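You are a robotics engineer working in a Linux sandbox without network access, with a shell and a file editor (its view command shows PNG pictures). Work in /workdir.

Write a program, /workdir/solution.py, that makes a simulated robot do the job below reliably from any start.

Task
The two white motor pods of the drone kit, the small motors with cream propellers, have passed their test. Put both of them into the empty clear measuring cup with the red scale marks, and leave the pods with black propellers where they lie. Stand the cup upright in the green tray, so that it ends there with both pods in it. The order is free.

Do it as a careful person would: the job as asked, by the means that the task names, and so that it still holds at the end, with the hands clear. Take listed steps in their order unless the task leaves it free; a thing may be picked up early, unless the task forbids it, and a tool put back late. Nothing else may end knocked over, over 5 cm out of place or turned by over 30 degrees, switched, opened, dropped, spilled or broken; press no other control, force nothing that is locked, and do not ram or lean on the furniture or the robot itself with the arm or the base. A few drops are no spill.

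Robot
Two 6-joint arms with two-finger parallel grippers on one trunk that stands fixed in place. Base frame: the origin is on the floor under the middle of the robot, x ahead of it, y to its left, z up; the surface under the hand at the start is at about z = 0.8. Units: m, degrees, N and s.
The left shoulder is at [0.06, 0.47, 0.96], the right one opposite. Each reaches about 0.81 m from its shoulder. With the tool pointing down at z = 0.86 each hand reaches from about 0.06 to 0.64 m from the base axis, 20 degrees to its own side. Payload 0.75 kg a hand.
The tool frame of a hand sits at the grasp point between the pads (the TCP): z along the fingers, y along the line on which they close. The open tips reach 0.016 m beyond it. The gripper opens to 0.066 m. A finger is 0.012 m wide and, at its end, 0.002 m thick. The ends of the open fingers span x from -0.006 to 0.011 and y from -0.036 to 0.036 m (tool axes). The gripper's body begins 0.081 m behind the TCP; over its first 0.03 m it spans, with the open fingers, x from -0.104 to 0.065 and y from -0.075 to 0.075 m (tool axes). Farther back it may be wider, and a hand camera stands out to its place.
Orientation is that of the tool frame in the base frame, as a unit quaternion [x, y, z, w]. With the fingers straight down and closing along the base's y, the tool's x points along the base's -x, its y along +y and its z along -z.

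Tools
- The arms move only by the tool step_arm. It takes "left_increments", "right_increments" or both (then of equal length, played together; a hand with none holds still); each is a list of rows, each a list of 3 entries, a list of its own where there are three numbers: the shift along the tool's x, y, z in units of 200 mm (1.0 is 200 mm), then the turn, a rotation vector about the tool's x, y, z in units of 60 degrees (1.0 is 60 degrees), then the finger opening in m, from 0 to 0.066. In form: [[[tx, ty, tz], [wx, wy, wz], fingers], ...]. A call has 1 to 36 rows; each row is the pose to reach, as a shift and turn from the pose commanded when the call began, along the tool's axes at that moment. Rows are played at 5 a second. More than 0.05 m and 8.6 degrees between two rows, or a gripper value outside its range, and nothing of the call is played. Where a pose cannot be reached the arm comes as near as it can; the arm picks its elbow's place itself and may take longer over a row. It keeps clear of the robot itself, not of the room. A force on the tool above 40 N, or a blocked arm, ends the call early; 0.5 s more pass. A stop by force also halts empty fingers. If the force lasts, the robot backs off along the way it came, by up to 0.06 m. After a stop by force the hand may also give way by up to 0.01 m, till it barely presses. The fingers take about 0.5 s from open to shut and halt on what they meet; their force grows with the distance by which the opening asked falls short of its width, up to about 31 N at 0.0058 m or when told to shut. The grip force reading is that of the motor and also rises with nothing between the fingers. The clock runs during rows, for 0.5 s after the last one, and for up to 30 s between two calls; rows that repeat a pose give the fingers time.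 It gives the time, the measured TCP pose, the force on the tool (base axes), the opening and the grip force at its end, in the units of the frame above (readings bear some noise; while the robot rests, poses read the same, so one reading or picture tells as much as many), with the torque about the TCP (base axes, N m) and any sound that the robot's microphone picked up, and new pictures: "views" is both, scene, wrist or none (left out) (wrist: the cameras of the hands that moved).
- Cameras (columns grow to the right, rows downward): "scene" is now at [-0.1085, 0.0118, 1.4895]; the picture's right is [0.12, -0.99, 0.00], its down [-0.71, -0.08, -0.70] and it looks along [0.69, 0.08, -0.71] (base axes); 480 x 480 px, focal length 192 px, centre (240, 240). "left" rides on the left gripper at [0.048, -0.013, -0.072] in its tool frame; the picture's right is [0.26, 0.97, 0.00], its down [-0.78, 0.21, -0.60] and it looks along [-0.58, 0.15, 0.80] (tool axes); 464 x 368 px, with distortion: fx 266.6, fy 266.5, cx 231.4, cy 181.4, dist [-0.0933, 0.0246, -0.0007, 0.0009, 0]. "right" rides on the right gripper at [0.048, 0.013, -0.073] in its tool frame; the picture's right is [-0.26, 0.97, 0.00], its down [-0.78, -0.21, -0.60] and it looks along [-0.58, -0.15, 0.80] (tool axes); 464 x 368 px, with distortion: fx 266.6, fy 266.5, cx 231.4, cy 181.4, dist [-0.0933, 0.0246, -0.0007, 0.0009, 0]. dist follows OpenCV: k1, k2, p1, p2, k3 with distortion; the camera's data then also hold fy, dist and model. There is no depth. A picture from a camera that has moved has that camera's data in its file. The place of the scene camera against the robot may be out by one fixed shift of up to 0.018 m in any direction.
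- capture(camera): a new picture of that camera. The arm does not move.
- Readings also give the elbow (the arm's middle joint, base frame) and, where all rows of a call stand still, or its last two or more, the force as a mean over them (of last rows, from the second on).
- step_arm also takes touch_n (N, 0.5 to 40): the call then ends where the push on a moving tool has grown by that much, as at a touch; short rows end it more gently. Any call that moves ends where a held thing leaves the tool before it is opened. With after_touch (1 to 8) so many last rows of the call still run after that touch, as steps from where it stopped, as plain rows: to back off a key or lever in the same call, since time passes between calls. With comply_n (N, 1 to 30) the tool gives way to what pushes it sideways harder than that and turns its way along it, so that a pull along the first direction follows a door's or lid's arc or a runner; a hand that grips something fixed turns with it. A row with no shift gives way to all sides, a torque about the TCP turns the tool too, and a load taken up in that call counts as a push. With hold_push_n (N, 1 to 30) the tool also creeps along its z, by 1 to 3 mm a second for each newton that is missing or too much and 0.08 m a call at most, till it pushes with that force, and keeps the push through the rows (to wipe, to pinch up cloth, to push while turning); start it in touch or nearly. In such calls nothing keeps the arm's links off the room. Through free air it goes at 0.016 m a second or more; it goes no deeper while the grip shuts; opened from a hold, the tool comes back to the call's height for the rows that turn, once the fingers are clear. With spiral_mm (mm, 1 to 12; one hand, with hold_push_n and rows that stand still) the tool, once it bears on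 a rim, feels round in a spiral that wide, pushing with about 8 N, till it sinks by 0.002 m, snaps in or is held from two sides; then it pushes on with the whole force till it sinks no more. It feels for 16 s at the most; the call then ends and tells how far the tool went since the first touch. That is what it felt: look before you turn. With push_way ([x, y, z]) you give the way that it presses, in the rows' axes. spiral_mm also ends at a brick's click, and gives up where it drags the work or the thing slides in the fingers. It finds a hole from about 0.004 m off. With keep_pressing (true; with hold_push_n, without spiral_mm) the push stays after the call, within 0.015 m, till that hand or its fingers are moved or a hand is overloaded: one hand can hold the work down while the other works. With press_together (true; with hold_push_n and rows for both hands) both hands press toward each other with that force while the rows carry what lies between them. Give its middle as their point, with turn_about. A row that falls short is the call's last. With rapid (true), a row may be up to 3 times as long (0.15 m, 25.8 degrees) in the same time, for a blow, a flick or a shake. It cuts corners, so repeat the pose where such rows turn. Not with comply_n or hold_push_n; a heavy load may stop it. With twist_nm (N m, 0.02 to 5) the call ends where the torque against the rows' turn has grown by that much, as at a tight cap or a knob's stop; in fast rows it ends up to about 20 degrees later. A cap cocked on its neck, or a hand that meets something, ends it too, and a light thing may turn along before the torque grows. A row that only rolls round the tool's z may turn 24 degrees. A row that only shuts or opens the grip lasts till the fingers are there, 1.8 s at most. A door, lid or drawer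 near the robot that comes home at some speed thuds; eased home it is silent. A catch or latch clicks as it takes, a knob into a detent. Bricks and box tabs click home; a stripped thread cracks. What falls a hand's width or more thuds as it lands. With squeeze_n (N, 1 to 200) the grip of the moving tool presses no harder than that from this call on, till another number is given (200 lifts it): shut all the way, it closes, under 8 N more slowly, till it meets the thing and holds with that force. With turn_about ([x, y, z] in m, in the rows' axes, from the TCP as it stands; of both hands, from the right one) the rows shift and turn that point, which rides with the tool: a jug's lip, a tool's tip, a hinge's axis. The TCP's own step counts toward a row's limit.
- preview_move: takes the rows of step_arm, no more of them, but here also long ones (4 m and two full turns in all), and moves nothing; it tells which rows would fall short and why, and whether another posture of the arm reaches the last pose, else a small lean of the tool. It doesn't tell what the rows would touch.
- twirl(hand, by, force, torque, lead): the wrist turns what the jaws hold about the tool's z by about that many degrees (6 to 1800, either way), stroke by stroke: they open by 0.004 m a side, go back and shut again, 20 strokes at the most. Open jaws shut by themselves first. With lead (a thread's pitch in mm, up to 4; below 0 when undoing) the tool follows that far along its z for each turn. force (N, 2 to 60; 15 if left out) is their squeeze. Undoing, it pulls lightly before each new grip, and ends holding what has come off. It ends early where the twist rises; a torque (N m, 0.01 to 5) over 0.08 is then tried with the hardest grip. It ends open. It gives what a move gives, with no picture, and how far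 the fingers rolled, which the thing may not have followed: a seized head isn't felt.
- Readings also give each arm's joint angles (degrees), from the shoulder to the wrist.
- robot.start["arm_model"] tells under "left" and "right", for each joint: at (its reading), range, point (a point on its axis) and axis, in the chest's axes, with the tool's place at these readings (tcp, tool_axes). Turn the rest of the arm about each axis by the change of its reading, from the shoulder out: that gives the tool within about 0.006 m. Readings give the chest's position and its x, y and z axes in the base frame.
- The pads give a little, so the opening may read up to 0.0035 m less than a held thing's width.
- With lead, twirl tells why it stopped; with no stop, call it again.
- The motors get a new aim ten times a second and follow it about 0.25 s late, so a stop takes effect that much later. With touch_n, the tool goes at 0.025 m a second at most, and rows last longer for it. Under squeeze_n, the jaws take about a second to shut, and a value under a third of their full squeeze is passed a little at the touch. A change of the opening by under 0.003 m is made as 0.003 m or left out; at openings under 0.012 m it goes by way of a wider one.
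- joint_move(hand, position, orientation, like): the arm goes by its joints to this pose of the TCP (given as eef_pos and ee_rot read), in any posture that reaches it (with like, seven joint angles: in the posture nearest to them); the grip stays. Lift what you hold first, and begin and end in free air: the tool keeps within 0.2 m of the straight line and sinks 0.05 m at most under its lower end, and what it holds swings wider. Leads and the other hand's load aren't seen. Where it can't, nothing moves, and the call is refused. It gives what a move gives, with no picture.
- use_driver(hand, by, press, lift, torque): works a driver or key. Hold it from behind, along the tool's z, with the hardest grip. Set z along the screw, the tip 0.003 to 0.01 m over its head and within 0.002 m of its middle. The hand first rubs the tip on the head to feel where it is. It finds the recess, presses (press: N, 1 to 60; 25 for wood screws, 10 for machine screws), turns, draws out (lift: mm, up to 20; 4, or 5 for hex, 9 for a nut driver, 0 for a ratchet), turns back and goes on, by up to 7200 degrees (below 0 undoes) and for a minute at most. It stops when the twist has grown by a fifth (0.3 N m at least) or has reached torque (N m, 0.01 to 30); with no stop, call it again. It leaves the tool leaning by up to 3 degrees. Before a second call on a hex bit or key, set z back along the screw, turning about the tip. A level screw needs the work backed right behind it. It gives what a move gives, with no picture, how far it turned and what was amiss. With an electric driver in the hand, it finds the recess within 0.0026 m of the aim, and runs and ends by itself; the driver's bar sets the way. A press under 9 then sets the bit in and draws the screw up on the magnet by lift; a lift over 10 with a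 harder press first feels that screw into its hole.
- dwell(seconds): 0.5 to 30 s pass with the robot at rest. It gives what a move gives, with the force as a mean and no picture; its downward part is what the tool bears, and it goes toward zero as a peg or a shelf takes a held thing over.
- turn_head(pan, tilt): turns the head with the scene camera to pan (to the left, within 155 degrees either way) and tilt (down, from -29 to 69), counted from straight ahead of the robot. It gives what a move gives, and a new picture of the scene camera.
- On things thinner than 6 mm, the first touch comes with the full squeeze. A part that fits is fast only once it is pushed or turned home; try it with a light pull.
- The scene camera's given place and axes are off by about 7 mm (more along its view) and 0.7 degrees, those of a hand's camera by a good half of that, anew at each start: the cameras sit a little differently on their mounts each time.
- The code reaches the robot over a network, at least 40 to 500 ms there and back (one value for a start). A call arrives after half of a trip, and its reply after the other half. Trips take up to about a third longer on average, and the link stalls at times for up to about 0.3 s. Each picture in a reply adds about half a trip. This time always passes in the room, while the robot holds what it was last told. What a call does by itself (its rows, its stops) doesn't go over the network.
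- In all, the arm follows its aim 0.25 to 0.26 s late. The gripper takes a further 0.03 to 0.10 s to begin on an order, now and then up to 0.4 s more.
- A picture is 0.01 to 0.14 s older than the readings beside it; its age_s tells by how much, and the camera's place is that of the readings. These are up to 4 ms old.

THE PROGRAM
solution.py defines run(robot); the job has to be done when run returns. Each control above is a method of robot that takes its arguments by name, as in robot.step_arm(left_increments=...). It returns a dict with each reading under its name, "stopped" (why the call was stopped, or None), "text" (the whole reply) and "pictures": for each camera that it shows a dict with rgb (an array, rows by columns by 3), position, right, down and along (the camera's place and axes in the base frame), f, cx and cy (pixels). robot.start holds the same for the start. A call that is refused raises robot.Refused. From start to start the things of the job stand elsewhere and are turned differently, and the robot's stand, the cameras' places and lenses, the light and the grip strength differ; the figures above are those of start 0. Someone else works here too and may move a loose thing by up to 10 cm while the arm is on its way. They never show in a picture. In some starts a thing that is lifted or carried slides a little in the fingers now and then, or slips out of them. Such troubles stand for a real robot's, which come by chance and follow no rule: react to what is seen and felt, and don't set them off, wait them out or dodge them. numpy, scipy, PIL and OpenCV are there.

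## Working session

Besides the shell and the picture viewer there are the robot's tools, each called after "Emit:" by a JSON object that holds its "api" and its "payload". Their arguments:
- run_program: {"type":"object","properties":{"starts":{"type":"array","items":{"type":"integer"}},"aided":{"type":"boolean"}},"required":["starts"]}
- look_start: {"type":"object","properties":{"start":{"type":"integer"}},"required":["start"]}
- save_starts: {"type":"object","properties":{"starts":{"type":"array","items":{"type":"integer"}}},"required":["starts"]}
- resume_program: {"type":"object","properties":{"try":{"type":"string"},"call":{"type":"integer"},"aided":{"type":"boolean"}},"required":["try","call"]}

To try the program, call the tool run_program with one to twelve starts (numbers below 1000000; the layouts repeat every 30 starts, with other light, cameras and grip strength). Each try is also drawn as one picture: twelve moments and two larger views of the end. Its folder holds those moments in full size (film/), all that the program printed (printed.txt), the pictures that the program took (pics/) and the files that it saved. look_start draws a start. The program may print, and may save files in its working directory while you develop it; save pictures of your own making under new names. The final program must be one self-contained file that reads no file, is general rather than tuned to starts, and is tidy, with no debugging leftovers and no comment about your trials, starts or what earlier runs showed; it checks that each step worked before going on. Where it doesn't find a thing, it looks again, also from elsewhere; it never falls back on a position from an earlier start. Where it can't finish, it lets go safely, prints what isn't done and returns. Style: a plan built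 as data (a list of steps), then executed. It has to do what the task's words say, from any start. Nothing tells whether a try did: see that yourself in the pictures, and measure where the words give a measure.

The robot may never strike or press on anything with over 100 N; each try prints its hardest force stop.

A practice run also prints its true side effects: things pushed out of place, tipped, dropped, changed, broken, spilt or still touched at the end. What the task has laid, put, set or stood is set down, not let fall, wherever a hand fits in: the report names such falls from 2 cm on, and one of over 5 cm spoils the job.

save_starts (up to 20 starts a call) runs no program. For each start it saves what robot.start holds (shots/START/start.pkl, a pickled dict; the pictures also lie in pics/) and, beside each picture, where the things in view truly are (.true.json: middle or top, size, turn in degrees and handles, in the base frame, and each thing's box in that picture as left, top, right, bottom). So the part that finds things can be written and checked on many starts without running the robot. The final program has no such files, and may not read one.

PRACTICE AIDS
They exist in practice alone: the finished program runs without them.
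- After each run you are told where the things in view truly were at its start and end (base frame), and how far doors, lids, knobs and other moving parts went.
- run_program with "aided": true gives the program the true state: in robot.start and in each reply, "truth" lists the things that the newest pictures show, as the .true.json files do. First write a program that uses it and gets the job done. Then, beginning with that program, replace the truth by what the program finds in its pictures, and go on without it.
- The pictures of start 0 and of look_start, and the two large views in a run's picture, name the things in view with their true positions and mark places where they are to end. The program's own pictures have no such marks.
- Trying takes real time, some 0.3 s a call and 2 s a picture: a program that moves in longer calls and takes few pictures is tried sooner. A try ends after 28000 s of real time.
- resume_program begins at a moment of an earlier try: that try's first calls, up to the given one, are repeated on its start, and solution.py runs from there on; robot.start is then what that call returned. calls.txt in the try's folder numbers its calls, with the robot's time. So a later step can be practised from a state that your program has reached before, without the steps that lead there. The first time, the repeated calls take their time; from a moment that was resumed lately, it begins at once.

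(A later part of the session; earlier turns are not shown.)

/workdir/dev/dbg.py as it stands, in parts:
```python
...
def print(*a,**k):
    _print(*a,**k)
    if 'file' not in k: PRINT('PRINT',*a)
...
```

```bash
cd /workdir; cat src/h_job.py
```

```text
# ---------------------------------------------------------------- the job

SURVEY = np.array([[20, 12, 85, 0, 53, -150], [35, -10, 110, 0, 70, -50], [50, -15, 118, 0, 65, 60],
                   [60, -18, 119, 0, 48, 150], [55, -3, 104, 0, 49, 150], [75, 19, 79, 0, 42, 150],
                   [62, 19, 79, 0, 42, 150], [48, 19, 79, 0, 42, 150], [32, 19, 79, 0, 42, 150]], float)
BENCH_MIDDLE, BENCH_HALF = np.array([0.5, 0.1]), 0.36
ON_THE_BENCH, IN_THE_CUP = (0.0, 0.062), (0.03, 0.13)
CLEAR_CUP, LEAST_CUP, LEAST_TRAY = 0.58, 0.48, 0.55
LEAST_PINCH, LEAST_CUP_GRIP = 0.001, 0.04
IN_PASSING, AT_A_GLANCE = 1, 2


def note(*values):
    pass


class Job:
    """What is known of the bench, and the actions that the plan is made of. None stands for: to be looked at."""

    def __init__(self, robot):
        self.arm, self.other_arm = Arm(robot, "left"), Arm(robot, "right")
        self.eye, self.overview, self.surveys, self.overview_searched = self.arm.eye, None, 0, False
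        self.cup, self.cup_hint, self.cup_doubt = None, None, 0
        self.tray, self.tray_hint, self.tray_doubt = None, None, False
        self.loose, self.contents, self.unseen, self.pod_hints = [], [], [], []
        self.held, self.poised, self.carry, self.taken_at = None, False, None, None
        self.withdrawn = False

    # What holds at present

    def arm_aside(self):
        return self.other_arm.q[0] < 8

    def surveyed(self):
        return self.overview is not None

    def cup_known(self):
        return self.cup is not None

    def pods_known(self):
        return sum(pod.white for pod in self.loose + self.contents) + (self.held is not None) >= 2

    def is_in(self, pod):
        middles = pod.at(np.array([POD_MIDDLE, POD_BALANCE])) - self.cup.place
        return middles[:, 2].max() < CUP_HEIGHT - 0.002 and np.hypot(*middles[:, :2].T).max() < CUP_FOOT

    def loaded(self, count):
        return sum(pod.white and self.is_in(pod) for pod in self.contents) >= count

    def picked(self, count):
        return self.held is not None or self.loaded(count)

    def brought(self, count):
        return self.poised or self.loaded(count)

    def tray_known(self):
        return self.tray is not None

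    def cup_in_tray(self):
        return self.tray.spare(self.cup.place) > -0.003

    def cup_taken(self):
        return self.carry is not None or self.cup_in_tray()

    # Looking

    def visit(self, postures):
        """A picture from each of these postures."""
        views = []
        for q in postures:
            self.arm.travel(q)
            views.append(self.arm.hide_load(self.arm.look(learn=True)))
        self.eye.calibrate()
        return views

    def get_clear(self):
        self.arm.rise()
        if self.held is None:
            self.arm.opening = WIDE_OPEN

    def look_around(self, target, distance, slant, count):
        self.get_clear()
        return self.visit(self.arm.tour(target, distance, slant, count))

    def make_room(self):
        self.other_arm.travel(np.r_[5.0, self.other_arm.q[1:]])

    def survey(self):
        self.get_clear()
        postures = SURVEY + (0, -9, 6)[self.surveys % 3] * np.eye(6)[0]
        self.overview = self.visit(postures[:4]) + self.visit(postures[4:])
        self.surveys, self.overview_searched = self.surveys + 1, False

    def floor_at(self, place):
        return TABLE + TRAY_FLOOR * (self.tray_hint is not None and self.tray_hint.spare(place) > -0.01)

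    def inspect_cup(self):
        if self.cup_hint is None:
            self.cup_hint = locate_cup(self.overview, BENCH_MIDDLE - [0.1, 0], 0.32).place
        near, floor = self.cup_hint, self.floor_at(self.cup_hint)
        views = self.look_around(near + 0.05 * UP, 0.2, 45, 5)
        cup, lately = locate_cup(views, near, 0.13, floor), locate_cup(views[-2:], near, 0.13, floor)
        note("cup", cup.place, cup.score, "lately", lately.place, lately.score)
        if lately.score > CLEAR_CUP + 0.05 and np.linalg.norm(lately.place - cup.place) > 0.004:
            cup, views = lately, None
        elif cup.score < CLEAR_CUP and self.contents + self.unseen:
            cup = self.cup_by_contents(views, near, floor) or cup
        if cup.score < LEAST_CUP:
            self.cup_hint = self.overview = None
            raise Trouble("the cup is not to be seen")
        for pod in self.contents + self.unseen:
            pod.place = pod.place + cup.place - near
        self.cup_hint, self.cup_doubt = cup.place, self.cup_doubt * (np.linalg.norm(cup.place - near) < 0.004)
        if views is None or np.linalg.norm(cup.place - near) > 0.04:
            raise Trouble("the cup has been moved")
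        if self.contents + self.unseen:
            self.find_contents(views, cup)
        self.cup = cup

    def cup_by_contents(self, views, near, floor):
        """Against some backgrounds the cup hardly shows, but the pods that it holds aloft do."""
        expected = self.contents + self.unseen
        pods = recognise_pods(views, expected)
        if pods:
            shifts = [min((pod.place - other.place for other in expected), key=np.linalg.norm) for pod in pods]
            cup = locate_cup(views, near + np.mean(shifts, 0), 0.003, floor)
        else:
            pods = detect_pods(views, near, 0.12, (0.05, 0.13), [], len(expected))
            middles = [pod.at(POD_MIDDLE) for pod in pods if pod.at(POD_MIDDLE)[2] > TABLE + 0.045]
            cup = locate_cup(views, np.mean(middles, 0), 0.012, floor) if middles else None
        note("cup by pods", cup and cup.place, cup and cup.score, pods)
        return cup and Cup(cup.place, CLEAR_CUP)

    def find_contents(self, views, cup):
        expected = self.contents + self.unseen
        for distance in (0.16, 0.2, None):
            found = recognise_pods(views, expected)
            found += detect_pods(views, cup.place, 0.07, IN_THE_CUP, found, len(expected) - len(found))
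            found = [pod for pod in found if np.linalg.norm((pod.at(POD_BALANCE) - cup.place)[:2]) < 0.05
                     and pod.at(POD_BALANCE)[2] > TABLE + 0.03]
            note("contents", found)
            if len(found) == len(expected) or distance is None:
                break
            views = views + self.look_around(cup.place + 0.075 * UP, distance, 55, 4)
        expected.sort(key=lambda pod: min((np.linalg.norm(pod.place - other.place) for other in found), default=0))
        self.contents, self.unseen = found, expected[len(found):]
        if self.unseen:
            self.pod_hints.append(np.r_[cup.place[:2], TABLE + 0.02])

    def find_pods(self):
        if not self.pod_hints and self.overview_searched:
            self.overview = self.cup = None
            raise Trouble("a white pod is not to be seen")
        if not self.pod_hints:
            self.pod_hints, self.overview_searched = likely_pod_spots(self.overview, BENCH_MIDDLE, BENCH_HALF)[:3], True
        spot, views = self.pod_hints.pop(0), []
        for distance in (0.21, 0.26):
            views += self.look_around(spot, distance, 50, 6)
            away = [pod for pod in self.loose if np.abs(pod.at(POD_MIDDLE) - spot)[:2].max() > 0.1]
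            found = recognise_pods(views, [pod for pod in self.loose if pod not in away])
            found += detect_pods(views, spot, 0.12, ON_THE_BENCH, self.contents + found)
            note("pods at", spot, found)
            self.loose = found + [pod for pod in away if not any(pod.overlaps(other) for other in found)]
            if self.pods_known():
                self.pod_hints, self.unseen = [], []
                return

    def find_tray(self):
        near = self.tray_hint or locate_tray(self.overview, BENCH_MIDDLE - [0.1, 0.1], 0.32)
        tray = locate_tray(self.look_around(near.place + 0.05 * UP, 0.24, 40, 3), near.place, 0.13)
        note("tray", tray.place, tray.yaw, tray.score)
        if tray.score < LEAST_TRAY:
            self.tray_hint = self.overview = None
            raise Trouble("the green tray is not to be seen")
        self.tray_doubt &= bool(np.linalg.norm(tray.place - near.place) < 0.008)
        self.tray = self.tray_hint = tray

    def confirm_cup(self, view, care):
        """Check that the cup stands where it stood. A doubt calls for a better look, which settles doubts of its kind."""
        evidence = self.cup.shows(self.arm.hide_load(view).hide(balls_of(self.contents)))
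        note("confirm", evidence, care)
        if evidence < 0.66 and care > self.cup_doubt:
            self.cup, self.cup_doubt = self.cup if care == IN_PASSING else None, care
            raise Trouble("the cup may have been moved")

    def glance_at_cup(self, bound_for):
        """Look down at the cup from close by the posture that the arm is bound for."""
        self.get_clear()
        q, _, strain = self.arm.outlooks(self.cup.place + 0.04 * UP, 0.19, 50)
        self.arm.travel(q[np.argmin(strain + 0.01 * np.abs(q - bound_for).max(1))], 0.025)
        return self.arm.look()

    # The pods

    def obstacles(self, apart=()):
        things = self.loose + self.contents + [self.cup, self.tray_hint]
        return balls_of(thing for thing in things if thing is not None and thing not in apart)

    def lose_track(self, pod):
        """Forget where a pod lies, so that it is looked for again."""
        if pod in self.contents:
            self.cup = None
        else:
            self.loose.remove(pod)
            self.pod_hints = [np.r_[pod.at(POD_MIDDLE)[:2], TABLE + 0.02]]

    def choose_pod(self):
        """A pod that has not gone right into the cup, else the nearest white one that can be taken."""
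        if all(self.is_in(pod) for pod in self.contents):
            pods = sorted((pod for pod in self.loose if pod.white), key=lambda pod: pod.place[0])
        else:
            pods = [max(self.contents, key=lambda pod: pod.at(POD_MIDDLE)[2])]
        for least_gap in (0.0005, -0.003):
            for pod in pods:
                if pinch := plan_pinch(self.arm, pod, self.obstacles([pod]), least_gap):
                    return pod, pinch
        self.lose_track(pods[0])
        raise Trouble("no way to reach a pod's guard")

    def pick_pod(self):
        arm = self.arm
        pod, (place, axes) = self.choose_pod()
        ready = place - STAND_OFF * axes[:, 2]
        arm.rise()
        arm.opening = PINCH_OPENING
        arm.travel(self.eye.joints_for(ready + 0.06 * UP, axes))
        arm.slide((ready, axes))
        arm.settle((ready, axes))
        view, pinched = arm.look(), place + TIP * axes[:, 2]
        again = pod.copy().fit([view], (3, 2, 1), pod.keep_near(0.002))
        shift = np.cross(again.at((pinched - pod.place) @ pod.axes) - pinched, unit(pinched - view.place))
        note("ready", again, "shift", np.linalg.norm(shift), again.shows([view], *again.parts()))
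        if again.score < 0.12 or np.linalg.norm(shift) > 0.005:
            self.lose_track(pod)
            raise Trouble("a pod has been moved")
        arm.slide((place - 0.008 * axes[:, 2], axes), 0.005)
        arm.slide((place, axes), 0.004)
        arm.settle((place, axes))
        arm.grip(0.0, 8, squeeze_n=200)
        note("shut", arm.width)
        if not 0.0012 < arm.width < 0.006:
            arm.let_go(PINCH_OPENING)
            arm.slide((ready, axes), 0.005)
            self.lose_track(pod)
            raise Trouble("the fingers missed a pod's guard")
        way = plan_lift(pod, self.obstacles([pod]))
        (self.contents if pod in self.contents else self.loose).remove(pod)
        self.taken_at, self.held = arm.pose, Pinched(pod.carried(undone(arm.pose)))
        arm.load, arm.least_width = self.held.balls(), LEAST_PINCH
        arm.slide((place + 0.045 * way, axes), 0.005)
        arm.rise()
        self.follow_held(arm.look())

    def follow_held(self, view):
        """See how the pod now sits in the fingers, and tell how far it has slid."""
        before = self.held.copy()
        self.held.follow(self.eye.from_tool(view))
        self.arm.load = self.held.balls()
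        note("held", self.held.carried(self.arm.pose), "was", before.carried(self.arm.pose), self.held.score, self.arm.width)
        return np.linalg.norm(self.arm.load - before.balls(), axis=1).max()

    def release_planner(self):
        return Release(self.arm, self.held, self.cup, self.contents, self.obstacles([self.cup] + self.contents))

    def above_cup(self, place, axes):
        """The pose straight above this one at which the held pod clears the cup and what is in it."""
        top = balls_of([self.cup] + self.contents)[:, 2].max() - TABLE
        return place + (top + 0.012 - self.arm.load_height(place, axes)) * UP, axes

    def bring_pod(self):
        place, axes = self.release_planner().anywhere(not self.contents)
        view = self.glance_at_cup(self.eye.joints_for(*self.above_cup(place, axes)))
        slid = self.follow_held(view)
        if self.held.score < LEAST_HELD:
            raise Slipped("the pod does not show in the fingers")
        self.confirm_cup(view, AT_A_GLANCE)
        if slid > 0.003:
            place, axes = self.release_planner().anywhere(not self.contents)
        place, axes = self.above_cup(place, axes)
        self.arm.travel(self.eye.joints_for(place + 0.02 * UP, axes), 0.025)
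        self.arm.slide((place, axes))
        self.poised = True

    def check_pod_and_cup(self):
        view = self.arm.look()
        slid = self.follow_held(view)
        self.confirm_cup(view, IN_PASSING)
        return slid

    def put_pod(self):
        arm, self.poised = self.arm, False
        self.check_pod_and_cup()
        place, axes = self.release_planner().near(arm.pose[1], 4)
        arm.slide(self.above_cup(place, axes))
        arm.settle(self.above_cup(place, axes))
        for above in (0.03, 0.012):
            arm.slide((place + above * UP, axes), 0.005)
        if self.check_pod_and_cup() > 0.003:
            arm.slide(self.above_cup(place, axes))
            self.poised = True
            raise Trouble("the pod has slid in the fingers")
        arm.slide((place + 0.001 * UP, axes), 0.003)
        arm.settle((place + 0.001 * UP, axes), tries=2)
        note("release", self.held.carried(arm.pose))
        self.contents.append(self.held.carried(arm.pose))
        self.held, self.cup, self.cup_doubt = None, None, 0
        self.leave_pod((place, axes))

    def leave_pod(self, pose):
        self.arm.let_go(RELEASE_OPENING)
        self.arm.slide((pose[0] - 0.025 * pose[1][:, 2], pose[1]), 0.004)
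        self.arm.slide((pose[0] - 0.04 * pose[1][:, 2] + 0.07 * UP, pose[1]), 0.015)

    def expect_pod_below(self):
        """The held pod has left the fingers here: have it looked for on the bench, and in the cup if that is near."""
        pod, self.held = self.held.carried(self.arm.pose), None
        self.pod_hints = [np.r_[pod.at(POD_MIDDLE)[:2], TABLE + 0.02]]
        if np.linalg.norm((pod.at(POD_MIDDLE) - self.cup_hint)[:2]) < 0.08:
            self.unseen, self.cup = self.unseen + [pod], None

    def put_pod_back(self):
        arm, (place, axes) = self.arm, self.taken_at
        arm.least_width = None
        arm.rise()
        arm.travel(self.eye.joints_for(place + 0.08 * UP, axes), 0.025)
        arm.slide((place + 0.012 * UP, axes), 0.005)
        self.expect_pod_below()
        self.leave_pod((place + 0.012 * UP, axes))

    # The cup

    def take_cup(self):
        arm = self.arm
        goal, obstacles = self.tray.place + TRAY_FLOOR * UP, self.obstacles([self.cup] + self.contents)
        (place, axes), end = plan_carry(arm, self.cup, goal, self.contents, obstacles, self.tray.balls())
        ready = place - 0.06 * axes[:, 2]
        self.confirm_cup(self.glance_at_cup(self.eye.joints_for(ready + 0.07 * UP, axes)), AT_A_GLANCE)
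        arm.travel(self.eye.joints_for(ready + 0.07 * UP, axes))
        arm.slide((ready, axes))
        arm.settle((ready, axes))
        self.confirm_cup(arm.look(), IN_PASSING)
        arm.slide((place - 0.02 * axes[:, 2], axes), 0.006)
        arm.slide((place, axes), 0.005)
        arm.settle((place, axes))
        arm.grip(0.0, 9, squeeze_n=25)
        note("shut on cup", arm.width, arm.squeeze)
        if not 0.046 < arm.width < 0.06:
            self.cup = None
            self.leave_cup((place, axes))
            raise Trouble("the fingers missed the cup")
        arm.least_width, self.carry, self.taken_at = LEAST_CUP_GRIP, end, (place, axes)

    def carried_pods(self, pose):
        """The pods in the held cup when the tool has this pose."""
        return [pod.carried(undone(self.taken_at)).carried(pose) for pod in self.contents]

    def expect_cup_at(self, pose):
        """The held cup leaves the fingers with the tool at this pose: have it and the tray looked at again."""
        self.contents = self.carried_pods(pose)
        self.cup_hint = pose[0] + pose[1] @ ((self.cup.place - self.taken_at[0]) @ self.taken_at[1])
        self.cup, self.cup_doubt, self.tray, self.carry = None, 0, None, None

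    def leave_cup(self, pose):
        self.arm.let_go(WIDE_OPEN)
        self.arm.slide((pose[0] - 0.06 * pose[1][:, 2], pose[1]), 0.006)
        self.arm.rise()

    def carry_cup_over(self, pose):
        arm, (place, axes) = self.arm, self.arm.pose
        arm.slide((np.r_[place[:2], self.taken_at[0][2] + CUP_LIFT], axes), 0.006)
        arm.slide((pose[0] + CUP_LIFT * UP, pose[1]), 0.012)
        arm.settle((pose[0] + CUP_LIFT * UP, pose[1]))

    def lower_cup(self, pose):
        """Bring the cup down, and tell how far above this pose the hand has come to rest."""
        for above, step in ((0.008, 0.005), (-0.001, 0.003)):
            self.arm.slide((pose[0] + above * UP, pose[1]), step, free=False)
        note("lowered", self.arm.pose[0][2] - pose[0][2])
        return self.arm.pose[0][2] - pose[0][2]

    def release_cup(self, pose):
        self.expect_cup_at(pose)
        self.leave_cup(pose)

    def stand_cup_in_tray(self):
        self.carry_cup_over(self.carry)
        evidence = self.tray.shows(self.arm.look().hide(balls_of(self.carried_pods(self.arm.pose))))
        note("tray below", evidence)
        if evidence < 0.6 and not self.tray_doubt:
            self.tray_doubt = True
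            self.put_back()
            raise Trouble("the tray may have been moved")
        if self.lower_cup(self.carry) > 0.6 * TRAY_HEIGHT:
            self.put_back()
            raise Trouble("the cup has not come down to the tray's floor")
        self.release_cup(self.carry)

    # Ending, and mishaps

    def withdraw(self):
        self.arm.rise()
        self.arm.travel(SURVEY[0] * [1, 1, 1, 1, 1, 0])
        self.withdrawn = True

    def put_back(self):
        """Set down whatever the hand holds where it was taken."""
        if self.carry is not None:
            self.carry_cup_over(self.taken_at)
            self.lower_cup(self.taken_at)
            self.release_cup(self.taken_at)
        elif self.held is not None:
            self.put_pod_back()

    def recover(self):
        """Take stock when the load may have slipped out. A pod can hang on although the fingers read shut."""
        arm, (place, axes) = self.arm, self.arm.pose
        if self.carry is not None:
            self.expect_cup_at((np.r_[place[:2], self.taken_at[0][2]], axes))
            self.leave_cup((place, axes))
        elif self.held is not None:
            self.follow_held(arm.look())
            if self.held.score < LEAST_HELD and arm.width > LEAST_PINCH:
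                self.put_pod_back()
            elif self.held.score < LEAST_HELD:
                self.expect_pod_below()
                arm.let_go(RELEASE_OPENING)

    def attempt(self, purpose, action):
        """Do an action; if it fails, say why and leave things so that the plan can go on."""
        try:
            action(self)
        except self.arm.robot.Refused as refusal:
            print(f"Trying to {purpose}: a move was refused ({refusal}).")
            self.arm.adrift = True
        except Trouble as trouble:
            print(f"Trying to {purpose}: {trouble}.")
            if isinstance(trouble, Slipped):
                self.attempt("take stock", Job.recover)


# Each step: what it is for, how to tell that this holds, what to do otherwise, and how often that may be tried.
PLAN = [
    ("move the right arm aside", Job.arm_aside, Job.make_room, 3),
    ("look over the bench", Job.surveyed, Job.survey, 4),
    ("find the cup and see what is in it", Job.cup_known, Job.inspect_cup, 40),
    ("find both white pods", Job.pods_known, Job.find_pods, 16),
    ("pick up a white pod", lambda job: job.picked(1), Job.pick_pod, 10),
    ("bring it over the cup", lambda job: job.brought(1), Job.bring_pod, 20),
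    ("put it into the cup", lambda job: job.loaded(1), Job.put_pod, 20),
    ("pick up the other white pod", lambda job: job.picked(2), Job.pick_pod, 12),
    ("bring that one over the cup", lambda job: job.brought(2), Job.bring_pod, 24),
    ("put it into the cup as well", lambda job: job.loaded(2), Job.put_pod, 24),
    ("find the green tray", Job.tray_known, Job.find_tray, 14),
    ("take hold of the cup", Job.cup_taken, Job.take_cup, 12),
    ("stand the cup in the tray", Job.cup_in_tray, Job.stand_cup_in_tray, 8),
    ("take the hand away", lambda job: job.withdrawn, Job.withdraw, 3),
]


def run(robot):
    """Do the first step of the plan whose result does not hold, again and again, till all of them hold."""
    job, tries = Job(robot), [0] * len(PLAN)
    while (number := next((n for n, step in enumerate(PLAN) if not step[1](job)), None)) is not None:
        purpose, _, action, most = PLAN[number]
        if tries[number] == most:
            job.attempt("put down what is held", Job.put_back)
            job.attempt("take the hand away", Job.withdraw)
            print(f"Not done: could not {purpose}, nor do the steps after that.")
            return
        tries[number] += 1
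        note("STEP", purpose)
        job.attempt(purpose, action)
    print("Both white pods are in the cup, and the cup stands in the tray.")
```

```bash
cd /workdir; cat src/c_arms.py src/c_hand.py src/g_plans.py
```

```text
# ---------------------------------------------------------------- arms

CRUISE = 0.135


def joint_play(q):
    """How far each soft joint rests from its aim after moving up (first row) or down (second row)."""
    upper, fore = np.sin(np.radians([q[1] + 11.2, q[1] + q[2]]))
    return np.array([[-0.17, -1.1 + 0.4 * upper + 1.25 * fore, -0.15, -0.2, -0.25, -0.29],
                     [0.17, -0.1 + 1.55 * upper + 1.85 * fore, 1.0, 0.15, 0.3, 0.25]])


def between(start, end, shares):
    """Poses on the straight way from one pose to another."""
    shares = np.asarray(shares, float)[:, None]
    return start[0] + shares * (end[0] - start[0]), spin(shares * spin_of(end[1] @ start[1].T)) @ start[1]


class Arm:
    """One arm with its gripper and camera; poses are true poses as far as the camera has learned them."""

    def __init__(self, robot, side):
        self.robot, self.side, self.eye = robot, side, Eye(side, robot.start)
        self.take(robot.start)
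        self.aim, self.opening = None, min(self.width, WIDE_OPEN)
        self.way, self.learned = np.zeros(6, int), np.zeros((2, 6))
        self.load, self.least_width = np.zeros((0, 4)), None
        self.barred, self.adrift = [], False

    def take(self, reply):
        axes = Rotation.from_quat(reply[self.side + "_ee_rot"]).as_matrix()
        self.q = inverse(self.side, np.array(reply[self.side + "_eef_pos"]), axes)
        self.width, self.squeeze = reply[self.side + "_grip_width"], reply[self.side + "_finger_force"]
        self.stopped, self.fell_short = reply.get("stopped"), "out of reach" in reply.get("text", "")

    @property
    def pose(self):
        return self.eye.tool_pose(self.q)

    def anchor(self):
        """Command the present posture outright, so that later rows start from a known aim."""
        aim = self.q - joint_play(self.q).mean(0)
        place, axes = forward(self.side, aim)
        self.take(self.robot.joint_move(hand=self.side, position=place.tolist(), like=np.insert(aim, 2, 0).tolist(),
                                        orientation=Rotation.from_matrix(axes).as_quat().tolist()))
        self.aim, self.adrift = aim, False

    def send(self, aims, **options):
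        """Play joint aims as rows of step_arm; False if a call was stopped or fell short."""
        dense = [self.aim]
        for aim in aims:
            a, b = forward(self.side, dense[-1]), forward(self.side, aim)
            parts = int(max(np.linalg.norm(b[0] - a[0]) / 0.04, angle_between(a[1], b[1]) / 7.0)) + 1
            dense.extend(np.linspace(dense[-1], aim, parts + 1)[1:])
        for first in range(0, len(dense) - 1, 22):
            places, axes = forward(self.side, np.array(dense[first:first + 23]))
            shifts = (places[1:] - places[0]) @ axes[0] / 0.2
            turns = np.degrees(spin_of(axes[0].T @ axes[1:])) / 60
            rows = [[s.tolist(), t.tolist(), float(self.opening)] for s, t in zip(shifts, turns)]
            self.take(self.robot.step_arm(**{self.side + "_increments": rows}, **options))
            self.aim = dense[first + len(rows)]
            if self.stopped:
                self.aim, self.adrift = self.q, True
            elif self.fell_short:
                self.aim, self.adrift = self.q - joint_play(self.q).mean(0), True
                self.barred.append(self.q)
            if self.least_width is not None and self.width < self.least_width:
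                self.least_width = None
                raise Slipped("the fingers have closed further")
            if self.stopped or self.fell_short:
                return False
        return True

    def follow(self, path, free=True, **options):
        """Move through joint readings, aiming past the play of each joint."""
        if self.aim is None:
            self.anchor()
        aims, at, aim, moved = [], self.q, self.aim, np.zeros(6, bool)
        for q in path:
            moves = np.abs(q - at) > 0.05
            self.way = np.where(moves, q < at, self.way).astype(int)
            past = (joint_play(q) + self.learned)[self.way, np.arange(6)]
            if not aims:
                aims.append(np.where(moves, at - past, aim))
            at, aim, moved = np.where(moves, q, at), np.where(moves, q - past, aim), moved | moves
            aims.append(aim)
        if not self.send(aims + [aim] * 2, **options):
            return False
        if free:
            self.learned[self.way, np.arange(6)] += np.where(moved, 0.8 * (self.q - at), 0.0)
            self.learned = np.clip(self.learned, -0.7, 0.7)
        return True

    def persist(self, q, way, **options):
        """Follow way() to q. Friction alone can stop a stretched arm, so go on after a stop while there is headway."""
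        nearest, stalls = np.inf, 0
        while not self.follow(way(), **options):
            left = np.abs(q - self.q).max()
            stalls, nearest = stalls + (left > nearest - 1.0), min(left, nearest)
            if stalls > 2:
                raise Trouble("the arm is held back")

    def ease(self, places, axes):
        """Degrees of room that the joints have at these tool poses; a stretched elbow counts as short of room."""
        q = self.eye.joints_for(places, axes)
        room = np.minimum(joint_room(q), 0.5 * (q[..., 2] - JOINT_LOW[2]))
        for posture in self.barred:
            room = np.minimum(room, np.abs(q - posture).max(-1) - 6)
        return np.where(clear_of_robot(self.side, *forward(self.side, q)), room, -90)

    def load_height(self, places, axes):
        return (axes[..., 2, :] @ self.load[:, :3].T - self.load[:, 3]).min(-1, initial=0.0) + places[..., 2] - TABLE

    def height(self, places, axes):
        """Height over the table of the lowest point of the hand and its load."""
        return np.min([*hand_heights(places, axes, self.opening), self.load_height(places, axes)], 0)

    def travel(self, q, step=0.04):
        """Swing to these joint readings, rising midway as far as needed to keep hand and load above everything."""
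        def way():
            places, _ = forward(self.side, np.linspace(self.q, q, 9))
            length = np.linalg.norm(np.diff(places, axis=0), axis=1).sum()
            shares = np.linspace(0, 1, int(max(length / step, np.abs(q - self.q).max() / (170 * step))) + 2)
            for rise in range(0, 30, 2):
                path = self.q + shares[:, None] * (q - self.q) - rise * np.sin(np.pi * shares)[:, None] * np.eye(6)[1]
                low = self.height(*self.eye.tool_pose(path))
                need = np.minimum(low[0] + 0.4 * length * shares, low[-1] + 0.4 * length * (1 - shares))
                if (low > np.minimum(need, CRUISE) - 0.003).all():
                    break
            return path[1:]
        if self.adrift:
            self.anchor()
        self.persist(q, way)

    def slide(self, pose, step=0.01, **options):
        """Go to a pose in a straight line."""
        def way():
            here = self.pose
            rows = int(max(np.linalg.norm(pose[0] - here[0]) / step, angle_between(pose[1], here[1]) / (300 * step))) + 1
            return self.eye.joints_for(*between(here, pose, np.arange(1, rows + 1) / rows))
        self.persist(self.eye.joints_for(*pose), way, **options)

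    def rise(self, height=CRUISE - 0.03):
        """Lift the hand straight up till it and its load are this high over the table."""
        place, axes = self.pose
        if self.height(place, axes) < height - 0.005:
            self.slide((place + (height - self.height(place, axes)) * UP, axes), 0.015)

    def settle(self, pose, within=0.0008, tries=4):
        """Take out what the soft joints have left of a move."""
        for _ in range(tries):
            here = self.pose
            if np.linalg.norm(pose[0] - here[0]) < within and angle_between(pose[1], here[1]) < 1.0:
                break
            self.slide(pose)
        self.adrift |= bool(np.linalg.norm(pose[0] - self.pose[0]) > 0.003)

    def grip(self, opening, rows=4, **options):
        self.opening = float(np.clip(opening, 0.0, WIDE_OPEN))
        if self.aim is None:
            self.anchor()
        return self.send([self.aim] * rows, **options)

    def let_go(self, opening):
        self.load, self.least_width = np.zeros((0, 4)), None
        self.grip(opening, 5)

    def look(self, learn=False):
        picture = self.robot.capture(camera=self.side)["pictures"][self.side]
        return self.eye.add(picture, self.width, learn and not len(self.load))

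    def hide_load(self, view):
        """Mark what the load covers in the latest view."""
        place, axes = self.pose
        return view.hide(np.c_[place + self.load[:, :3] @ axes.T, self.load[:, 3]])

    def outlooks(self, target, distance, slant):
        """Postures that show a place past the fingers and their load, with the line of sight and the drawback of each."""
        side, tilt, roll, farther = every(np.arange(-60, 61, 20), np.arange(0, 73, 6), np.arange(-165, 166, 15), [0, 0.04, 0.08])
        axes = tool_axes(bearing(self.side, target) + side, tilt, roll)
        offset, mount = self.eye.mount()
        beside = -np.sign(((self.load[:, :3] - offset) @ mount)[:, 0].sum())
        sight = axes @ mount @ unit([0.45 * beside, -0.35 if beside else -0.1, 1.0])
        places = target - (distance + farther)[:, None] * sight - axes @ offset
        q, lean = self.eye.joints_for(places, axes), np.degrees(np.arccos(-sight[:, 2]))
        fine = (self.ease(places, axes) > 8) & (self.height(places, axes) > target[2] - TABLE + 0.075)
        fine &= (lean < 64) & (np.abs(q[:, 3]) < 75) & (q[:, 2] > 40)
        if not fine.any():
            raise Trouble("a place cannot be looked at")
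        strain = 0.0006 * np.abs(q[:, 3]) + 0.02 * np.maximum(50 - q[:, 2], 0) + 0.022 * np.maximum(lean - slant, 0)
        return q[fine], sight[fine], (strain + 5 * farther)[fine]

    def tour(self, target, distance, slant, count):
        """Some of the outlooks, with lines of sight as different as the arm allows, in a handy order."""
        q, sight, strain = self.outlooks(target, distance, slant)
        chosen, apart = [], -sight[:, 2]
        while len(chosen) < count:
            chosen.append(np.argmax(apart - strain))
            apart = np.linalg.norm(sight[:, None] - sight[chosen], axis=-1).min(1)
            apart = np.where(apart < 0.1, apart - 1, apart)
        tour = sorted(q[chosen], key=lambda posture: posture[5])
        return tour[::-1] if abs(tour[-1][5] - self.q[5]) < abs(tour[0][5] - self.q[5]) else tour


# Lower and upper corners, in the tool frame, of the gripper's slide, camera, motor and wrist.
HAND_BOXES = np.array([[[-0.028, -0.077, -0.115], [0.028, 0.077, -0.08]], [[0.02, -0.036, -0.115], [0.068, 0.036, -0.064]],
                       [[-0.105, -0.036, -0.14], [0.0, 0.036, -0.08]], [[-0.04, -0.04, -0.25], [0.04, 0.04, -0.11]]])
STAND_EDGE = np.array([0.16, 0.795])


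def box_distance(gaps):
    return np.linalg.norm(np.maximum(gaps, 0), axis=-1) + np.minimum(gaps.max(-1), 0)


def hand_clearance(local, opening):
    """Rough distance from the gripper of points given in the tool frame (below zero: inside)."""
    x, y, back = local[..., 0], np.abs(local[..., 1]) - opening / 2, TIP - local[..., 2]
    half, inner, outer = (np.interp(back, FINGER[:, 0], FINGER[:, n]) for n in (1, 2, 3))
    gap = box_distance(np.stack([np.maximum(-back, back - 0.1), 0.94 * (np.abs(x) - half),
                                 np.maximum(inner - y, 0.92 * (y - outer))], -1))
    for low, high in HAND_BOXES:
        gap = np.minimum(gap, box_distance(np.maximum(low - local, local - high)))
    return gap


def hand_heights(place, axes, opening):
    """Height over the table of the lowest point of the fingers, and of the rest of the hand."""
    rise = axes[..., 2, :]
    fingers = (rise @ finger_corners(opening).reshape(-1, 3).T).min(-1)
    body = (rise[..., None, None, :] * HAND_BOXES).min(-2).sum(-1).min(-1)
    return place[..., 2] + fingers - TABLE, place[..., 2] + body - TABLE


def clear_of_robot(side, place, axes):
    """Whether the hand keeps off the plate that the arms stand on, and off its own arm's foot."""
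    corners = np.concatenate([np.transpose(every(*box.T)) for box in HAND_BOXES] + [finger_corners(WIDE_OPEN).reshape(-1, 3)])
    points = place[..., None, :] + corners @ flipped(axes)
    off_foot = np.linalg.norm((points - SHOULDER[side])[..., :2], axis=-1) > 0.15
    return ((box_distance(points[..., ::2] - STAND_EDGE) > 0.045) & off_foot).all(-1)


# ---------------------------------------------------------------- choosing grasps and releases

PINCH_OPENING, RELEASE_OPENING, STAND_OFF = 0.016, 0.010, 0.03


def clearance(places, axes, opening, balls):
    """For each tool pose the least distance between the hand and these balls."""
    if not len(balls) or not len(places):
        return np.full(len(places), 1.0)
    return np.array([(hand_clearance((balls[:, :3] - place) @ frame, opening) - balls[:, 3]).min()
                     for place, frame in zip(places, axes)])


def plan_pinch(arm, pod, obstacles, least_gap):
    """The tool pose that pinches a pod's guard with the body in view of the camera, or None.

    Best is one end of the guard, taken squarely. Fingers that come askew turn the pod into line as they shut.
    """
    end, where, slant, depth, skew = every([-1, 1], [0, 45, 48, 51], np.arange(10, 181, 5), [0.004, 0.005, 0.006],
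                                           np.arange(-36, 37, 12))
    ahead, closing = turn(2, -end * slant)[..., 0], -end[:, None] * UP
    square = pod.axes @ np.stack([np.cross(closing, ahead), closing, ahead], -1)
    axes, pinched = turn(2, skew) @ square, pod.at(guard_arc(end * where))
    places = pinched + (depth - TIP)[:, None] * axes[..., 2]
    fingers, body = hand_heights(places, axes, PINCH_OPENING)
    appeal = 500 * depth - 0.15 * np.minimum(np.abs(where - 48), 12) - 0.044 * np.abs(slant - 90) - 0.25 * np.abs(skew)
    fine = np.flatnonzero((fingers > 0.003) & (body > 0.025) & (axes[:, 2, 2] < -0.1) & ((where > 0) | (slant > 130)))
    room = np.min([arm.ease(places[fine] + way, axes[fine]) for way in (0.0, -STAND_OFF * axes[fine, :, 2], 0.07 * UP)], 0)
    appeal[fine] += 0.25 * np.minimum(room, 16)
    best, best_score = None, -np.inf
    for n in sorted(fine[room > 3], key=lambda n: -appeal[n]):
        if appeal[n] + 8 < best_score:
            break
        shut = pinched[n] + (depth[n] - TIP) * square[n, :, 2]
        own = min(clearance([places[n]], [axes[n]], PINCH_OPENING, pod.balls())[0],
                  clearance([shut], [square[n]], 0.003, pod.balls()[25:])[0])
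        way_in = places[n] - np.linspace(0, STAND_OFF, 3)[:, None] * axes[n, :, 2]
        others = clearance(way_in, [axes[n]] * 3, PINCH_OPENING, obstacles).min()
        score = appeal[n] + 1000 * min(others, 0.005) + 1500 * min(own, 0.002)
        if others > least_gap and own > -0.002 and score > best_score:
            best, best_score = (places[n], axes[n]), score
    return best


def plan_lift(pod, obstacles):
    """The upward direction in which a pod comes free of its neighbours best."""
    azimuth, tilt = every(np.arange(0, 360, 30), [0, 12, 24, 36])
    ways = (turn(2, azimuth) @ turn(1, tilt))[..., 2]
    if not len(obstacles):
        return UP
    balls, tree = pod.balls(), cKDTree(obstacles[:, :3])
    apart, nearest = tree.query(balls[:, :3] + ways[:, None, None] * np.linspace(0.003, 0.045, 15)[:, None, None])
    gaps = (apart - balls[:, 3] - obstacles[nearest, 3]).min(-1)
    return ways[np.argmax(np.minimum(gaps, 0.004).mean(1) - 0.00002 * tilt)]


BALL_SIZES = np.array([1.2, 2.2, 4.0, 5.8])


def rest_heights(contents):
    """For balls of each size, on a millimetre grid round the cup's axis: the height at which they come to rest."""
    x, y = np.meshgrid(np.arange(-110, 111.0), np.arange(-110, 111.0), indexing="ij")
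    out, maps = np.hypot(x, y), []
    foot, rim, top = 1000 * (CUP_FOOT - CUP_WALL), 1000 * (CUP_RIM - CUP_WALL), 1000 * CUP_HEIGHT
    for size in BALL_SIZES + 0.5:
        on_rim = top + 0.8 * np.sqrt(np.maximum(size ** 2 - np.maximum(np.abs(out - rim - 0.5) - 0.5, 0) ** 2, 0))
        height = np.where(out < rim - size, (out + size - foot) * top / (rim - foot), np.where(out < rim + 1 + size, on_rim, 0))
        for ball in contents:
            overlap = (size + ball[3]) ** 2 - (x - ball[0]) ** 2 - (y - ball[1]) ** 2
            height = np.where(overlap > 0, np.maximum(height, ball[2] + 0.8 * np.sqrt(np.abs(overlap))), height)
        maps.append(height)
    return np.array(maps, np.float32)


class Release:
    """Finds how a held pod (given in the tool frame) sinks deepest into the cup, beside what is already there."""

    def __init__(self, arm, held, cup, contents, obstacles):
        self.arm, self.held, self.cup, self.obstacles = arm, held, cup, obstacles
        heights = rest_heights(1000 * (balls_of(contents) - np.r_[cup.place, 0]))
        self.windows = np.lib.stride_tricks.sliding_window_view(heights, (35, 35), (1, 2))
        back, across, side = every([0.001, 0.004, 0.007, 0.01, 0.014, 0.018, 0.024], np.linspace(-1, 1, 5), [-1, 1])
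        half, outer = (np.interp(back, FINGER[:, 0], FINGER[:, n]) for n in (1, 3))
        fingers = np.c_[across * (half - 0.001), side * (RELEASE_OPENING / 2 + outer - 0.0014), TIP - back, 0 * back + 0.0012]
        self.balance = held.at(POD_BALANCE)
        self.balls = 1000 * (np.r_[held.balls(), fingers] - np.r_[self.balance, 0])

    def room(self, axes):
        """Joint room with these tool axes, from over the cup down into it and out again."""
        places = self.cup.place + 0.07 * UP - axes @ self.balance
        room = np.min([self.arm.ease(places + way, axes) for way in (0.0, 0.07 * UP, -0.04 * axes[..., 2])], 0)
        return np.where((hand_heights(places, axes, RELEASE_OPENING)[1] > 0.025) & (axes[..., 2, 2] < -0.17), room, -90)

    def sink(self, axes):
        """For these tool axes: the cost (about the pod's height in millimetres) of the best place, and that place."""
        points = self.balls[:, :3] @ axes.T
        cell, size = np.rint(points[:, :2]).astype(int) + 110 - 17, np.abs(self.balls[:, 3:] - BALL_SIZES).argmin(1)
        height = (self.windows[size, cell[:, 0], cell[:, 1]] - points[:, 2, None, None].astype(np.float32)).max(0)
        height = cv2.GaussianBlur(height, (0, 0), 1.2)
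        x, y = np.mgrid[-17:18, -17:18]
        middle = 1000 * axes @ (self.held.at(POD_MIDDLE) - self.balance)
        cost = height + 0.5 * middle[2] + np.maximum(np.hypot(x, y) - 14, 0)
        cost += np.maximum(np.hypot(x + middle[0], y + middle[1]) - 14, 0)
        best = np.unravel_index(cost.argmin(), cost.shape)
        return cost[best], self.cup.place + np.array([x[best], y[best], height[best]]) / 1000 - axes @ self.balance

    def best(self, axes, extra):
        """The best tool pose with one of these tool axes, each with an extra cost."""
        room, found = self.room(axes), []
        for n in np.flatnonzero(room > 4):
            cost, place = self.sink(axes[n])
            found.append((cost + extra[n] + 0.2 * max(12 - room[n], 0), place, axes[n]))
        for _, place, frame in sorted(found, key=lambda entry: entry[0]):
            if clearance([place, place - 0.04 * frame[:, 2]], [frame] * 2, RELEASE_OPENING, self.obstacles).min() > 0.01:
                return place, frame
        raise Trouble("no way to bring a pod into the cup")

    def anywhere(self, first):
        """The best pose of all; for the first pod, one that leaves the arm room to turn for the second."""
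        yaw, forth, sideways = every(np.arange(0, 360, 10), np.radians(np.arange(-32, 33, 8)), np.radians(np.arange(-42, 47, 8)))
        hand = np.sign(self.held.axes[1, 2])
        axes = turn(2, yaw) @ spin(np.c_[-hand * sideways, forth, 0 * yaw]) @ self.held.axes.T
        later = np.min([self.room(turn(2, hand * degrees) @ axes) for degrees in (-45, -25, 10)], 0)
        return self.best(axes, first * 0.15 * np.clip(20 - later, 0, 30))

    def near(self, axes, degrees):
        """The best pose with tool axes close to these."""
        turns = np.radians(np.transpose(every(*[[-degrees, 0, degrees]] * 3)))
        return self.best(spin(turns) @ axes, 4 * np.linalg.norm(turns, axis=1))


CUP_LIFT = TRAY_HEIGHT + 0.014


def plan_carry(arm, cup, goal, contents, obstacles, walls):
    """Tool poses that take the cup from the side and set it down at the goal, turned as suits the arm."""
    height, tilt, roll, azimuth = every([0.04, 0.046, 0.052], np.arange(35, 76, 5), [0, 180], np.arange(0, 360, 10))
    axes = tool_axes(azimuth, tilt, roll)
    ends = [place + height[:, None] * UP for place in (cup.place, goal)]
    rooms = [np.min([arm.ease(places + way, axes) for way in (0.0, CUP_LIFT * UP, -0.06 * axes[..., 2])], 0) for places in ends]
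    rooms[0][hand_heights(ends[0], axes, WIDE_OPEN)[1] < 0.012] = -90
    own, found = balls_of([cup] + contents), []
    for n in np.flatnonzero(rooms[0] > 4):
        way_in = ends[0][n] - np.arange(0, 0.07, 0.015)[:, None] * axes[n, :, 2]
        gap = min(clearance(way_in, [axes[n]] * 5, WIDE_OPEN, np.r_[own, obstacles]).min(),
                  clearance(way_in[:1], [axes[n]], 2 * cup_radius(height[n]), balls_of(contents))[0] + 0.001)
        for m in range(n - n % 36, n - n % 36 + 36):
            turned = abs((azimuth[m] - azimuth[n] + 180) % 360 - 180)
            if gap > -0.001 and rooms[1][m] > 2 and turned <= 90:
                score = 2000 * min(gap, 0.004) + 0.3 * min(rooms[0][n], 15) + 0.4 * min(rooms[1][m], 15) + 100 * height[n]
                found.append((score - 0.02 * turned, n, m))
    for _, n, m in sorted(found, reverse=True)[:3000]:
        start, end = (ends[0][n] + CUP_LIFT * UP, axes[n]), (ends[1][m] + CUP_LIFT * UP, axes[m])
        way = arm.eye.joints_for(*between(start, end, np.linspace(0, 1, 40)))
        if joint_room(way).min() > 2 and np.abs(np.diff(way, axis=0)).max() < 9:
            if clearance([ends[1][m]], [axes[m]], WIDE_OPEN, walls)[0] > 0.004:
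                return (ends[0][n], axes[n]), (ends[1][m], axes[m])
    raise Trouble("no way to carry the cup to the tray")
```

```bash
cd /workdir; cat dev/fault.py dev/kinds.py dev/dbg.py dev/mk.sh dev/lg.sh; ls runs | tail -30
```

```text
# ---- fault injection (practice only)
FAULT=dict(done=False,count=0)
def _kind(spy):
    return KINDS[int(round(abs(spy.start['left_eef_pos'][0])*1e4))%len(KINDS)]
_get=Spy.__getattr__
def _faulty(s,name):
    g=_get(s,name)
    if name!='step_arm': return g
    def h(**kw):
        j=STATE['job']; kind=_kind(s); rows=kw.get('left_increments')
        if FAULT['done'] or rows is None or j.arm.least_width is None: return g(**kw)
        pod=kind[0]=='pod' and j.held is not None and len(j.contents)==kind[1]; cup=kind[0]=='cup' and j.carry is not None
        if pod or cup:
            FAULT['count']+=1
            if FAULT['count']==kind[2]:
                FAULT['done']=True; k=max(1,int(len(rows)*kind[3]))
                g(left_increments=rows[:k]); z=[0,0,0]
                r=dict(g(left_increments=[[z,z,.066 if cup else .02]]*4+[[z,z,0.0]]*8)); r['stopped']='injected slip'
                PRINT('FAULT',kind,r['left_eef_pos'],r['left_grip_width']); return r
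        return g(**kw)
    return h
Spy.__getattr__=_faulty
_find_tray=Job.find_tray
def _bad_tray(self):
    _find_tray(self); kind=_kind(STATE['spy'])
    if kind[0]=='tray' and not FAULT['done']:
        FAULT['done']=True; self.tray.place=self.tray.place+turn(2,self.tray.yaw)@np.array([kind[1],kind[2],0]); PRINT('FAULT',kind)
PLAN[:]=[(a,b,_bad_tray if c is _find_tray else c,d) for a,b,c,d in PLAN]
KINDS=[('pod',0,1,.8),('pod',0,3,.6),('pod',1,2,.9),('pod',1,3,.8),('pod',0,2,.9),('pod',1,1,.9)]
import time,traceback
_run=run; STATE={}
def _fmt(v):
    if isinstance(v,Pod):
        j=STATE['job']; c=j.cup_hint if j.cup_hint is not None else np.zeros(3)
        s='<%s hub %s z %s b %.0f s %.2f'%('W' if v.white else 'b',v.place.round(4),v.axes[:,2].round(2),v.blade,v.score)
        if np.linalg.norm((v.place-c)[:2])<.06: s+=' mid %s com %s up %s'%(((v.at(POD_MIDDLE)-c)*1000).round(),((v.at(POD_BALANCE)-c)*1000).round(),v.axes[2].round(2))
        return s+'>'
    if isinstance(v,list): return ''.join('\n      '+_fmt(x) for x in v) if v and isinstance(v[0],Pod) else str([_fmt(x) for x in v])
    if isinstance(v,float): return '%.4g'%v
    return str(v)
NOTES=[]
def _plain(v): return [_plain(x) for x in v] if isinstance(v,list) else dict(v.__dict__) if isinstance(v,(Pod,Cup,Tray)) else v
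def note(*values):
    NOTES.append((STATE['spy'].n,_plain(list(values))))
    spy=STATE['spy']; PRINT(spy.n,'t%.0f'%spy.last['t'],*[_fmt(v) for v in values])
    if values[0] in ('release','contents','shut','shut on cup'):
        c=next((t for t in spy.truth if t['name']=='measuring cup'),None)
        if c: PRINT('      TRUE cup',c['centre'],c.get('tilt'),[((np.array(t['centre'])-c['centre']+[0,0,.04])*1000).round().tolist() for t in spy.truth if 'white clock' in t['name']])
    if values[0] in ('release','held','ready') and spy.truth:
        j=STATE['job']; c=next((t for t in spy.truth if t['name']=='measuring cup'),None); pod=values[1]
        P=[t for t in spy.truth if t['name']=='propeller']
        if c and P and j.cup is not None:
            off=j.cup.place+[0,0,.04]-c['centre']; p=min(P,key=lambda t:np.linalg.norm(t['centre']+off-pod.place)); T=j.arm.pose[1]
            PRINT('      hub err(tool)',((p['centre']+off-pod.place)@T*1000).round(1),'axis err',np.degrees(np.cross(pod.axes[:,2],unit(p['axis']))@T).round(1),'q',j.arm.q.round())
_init=Job.__init__
def _spy_init(self,robot): STATE['job']=self; _init(self,robot)
Job.__init__=_spy_init
_print=print
def print(*a,**k):
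    _print(*a,**k)
    if 'file' not in k: PRINT('PRINT',*a)
_add=Eye.add
def _spy_add(self,*a,**k):
    v=_add(self,*a,**k); v.call=STATE['spy'].n; v.truth=STATE['spy'].truth; return v
Eye.add=_spy_add
def run(robot):
    spy=STATE['spy']=Spy(robot); pickle.dump(dict(robot.start),open('start.pkl','wb')); t=time.process_time()
    try: _run(spy)
    except Exception: PRINT(traceback.format_exc()); _print('CRASH')
    finally:
        PRINT('end',spy.n,spy.last['t'],'cpu',time.process_time()-t,STATE['job'].eye.errors); save(); e=STATE['job'].eye
        pickle.dump(dict(errors=e.errors,poses={v.call:(v.place,v.axes) for v in e.views},notes=NOTES),open('eye.pkl','wb'))
#!/bin/sh
cd /workdir/dev; cat ../src/[a-y]_*.py xlib.py "$@" > ../solution.py
#!/bin/sh
# compact log
sed -e 's/held <W hub.*> \([0-9.e-]*\) \([0-9.e-]*\)$/held \1 w \2/' -e 's/<\([Wb]\) hub \[\([^]]*\)\] z \[[^]]*\]/<\1 \2/g' -e 's/ com \[[^]]*\]//g' -e 's/ q \[.*//' "../runs/$1/out.txt" | grep -v "STEP" | cut -c1-${2:-140} | awk '/hub err/{printf " %s",$0;next}{printf "\n%s",$0}' | sed 's/   */ /g'
018_start45
019_start31
019_start32
019_start33
019_start35
019_start36
019_start43
020_start37
020_start38
020_start39
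020_start40
020_start47
020_start48
020_start49
020_start50
021_start51
021_start52
021_start53
021_start54
021_start55
021_start56
021_start57
022_start56
023_start56
024_start1
024_start2
024_start5
024_start6
024_start8
024_start9
```

```bash
cd /workdir/dev; ./mk.sh dbg.py fault.py kinds.py; cd ..; python -c "
import ast;ast.parse(open('solution.py').read());print('ok')"; cp -r src /tmp/src_v5
```

```text
ok
```

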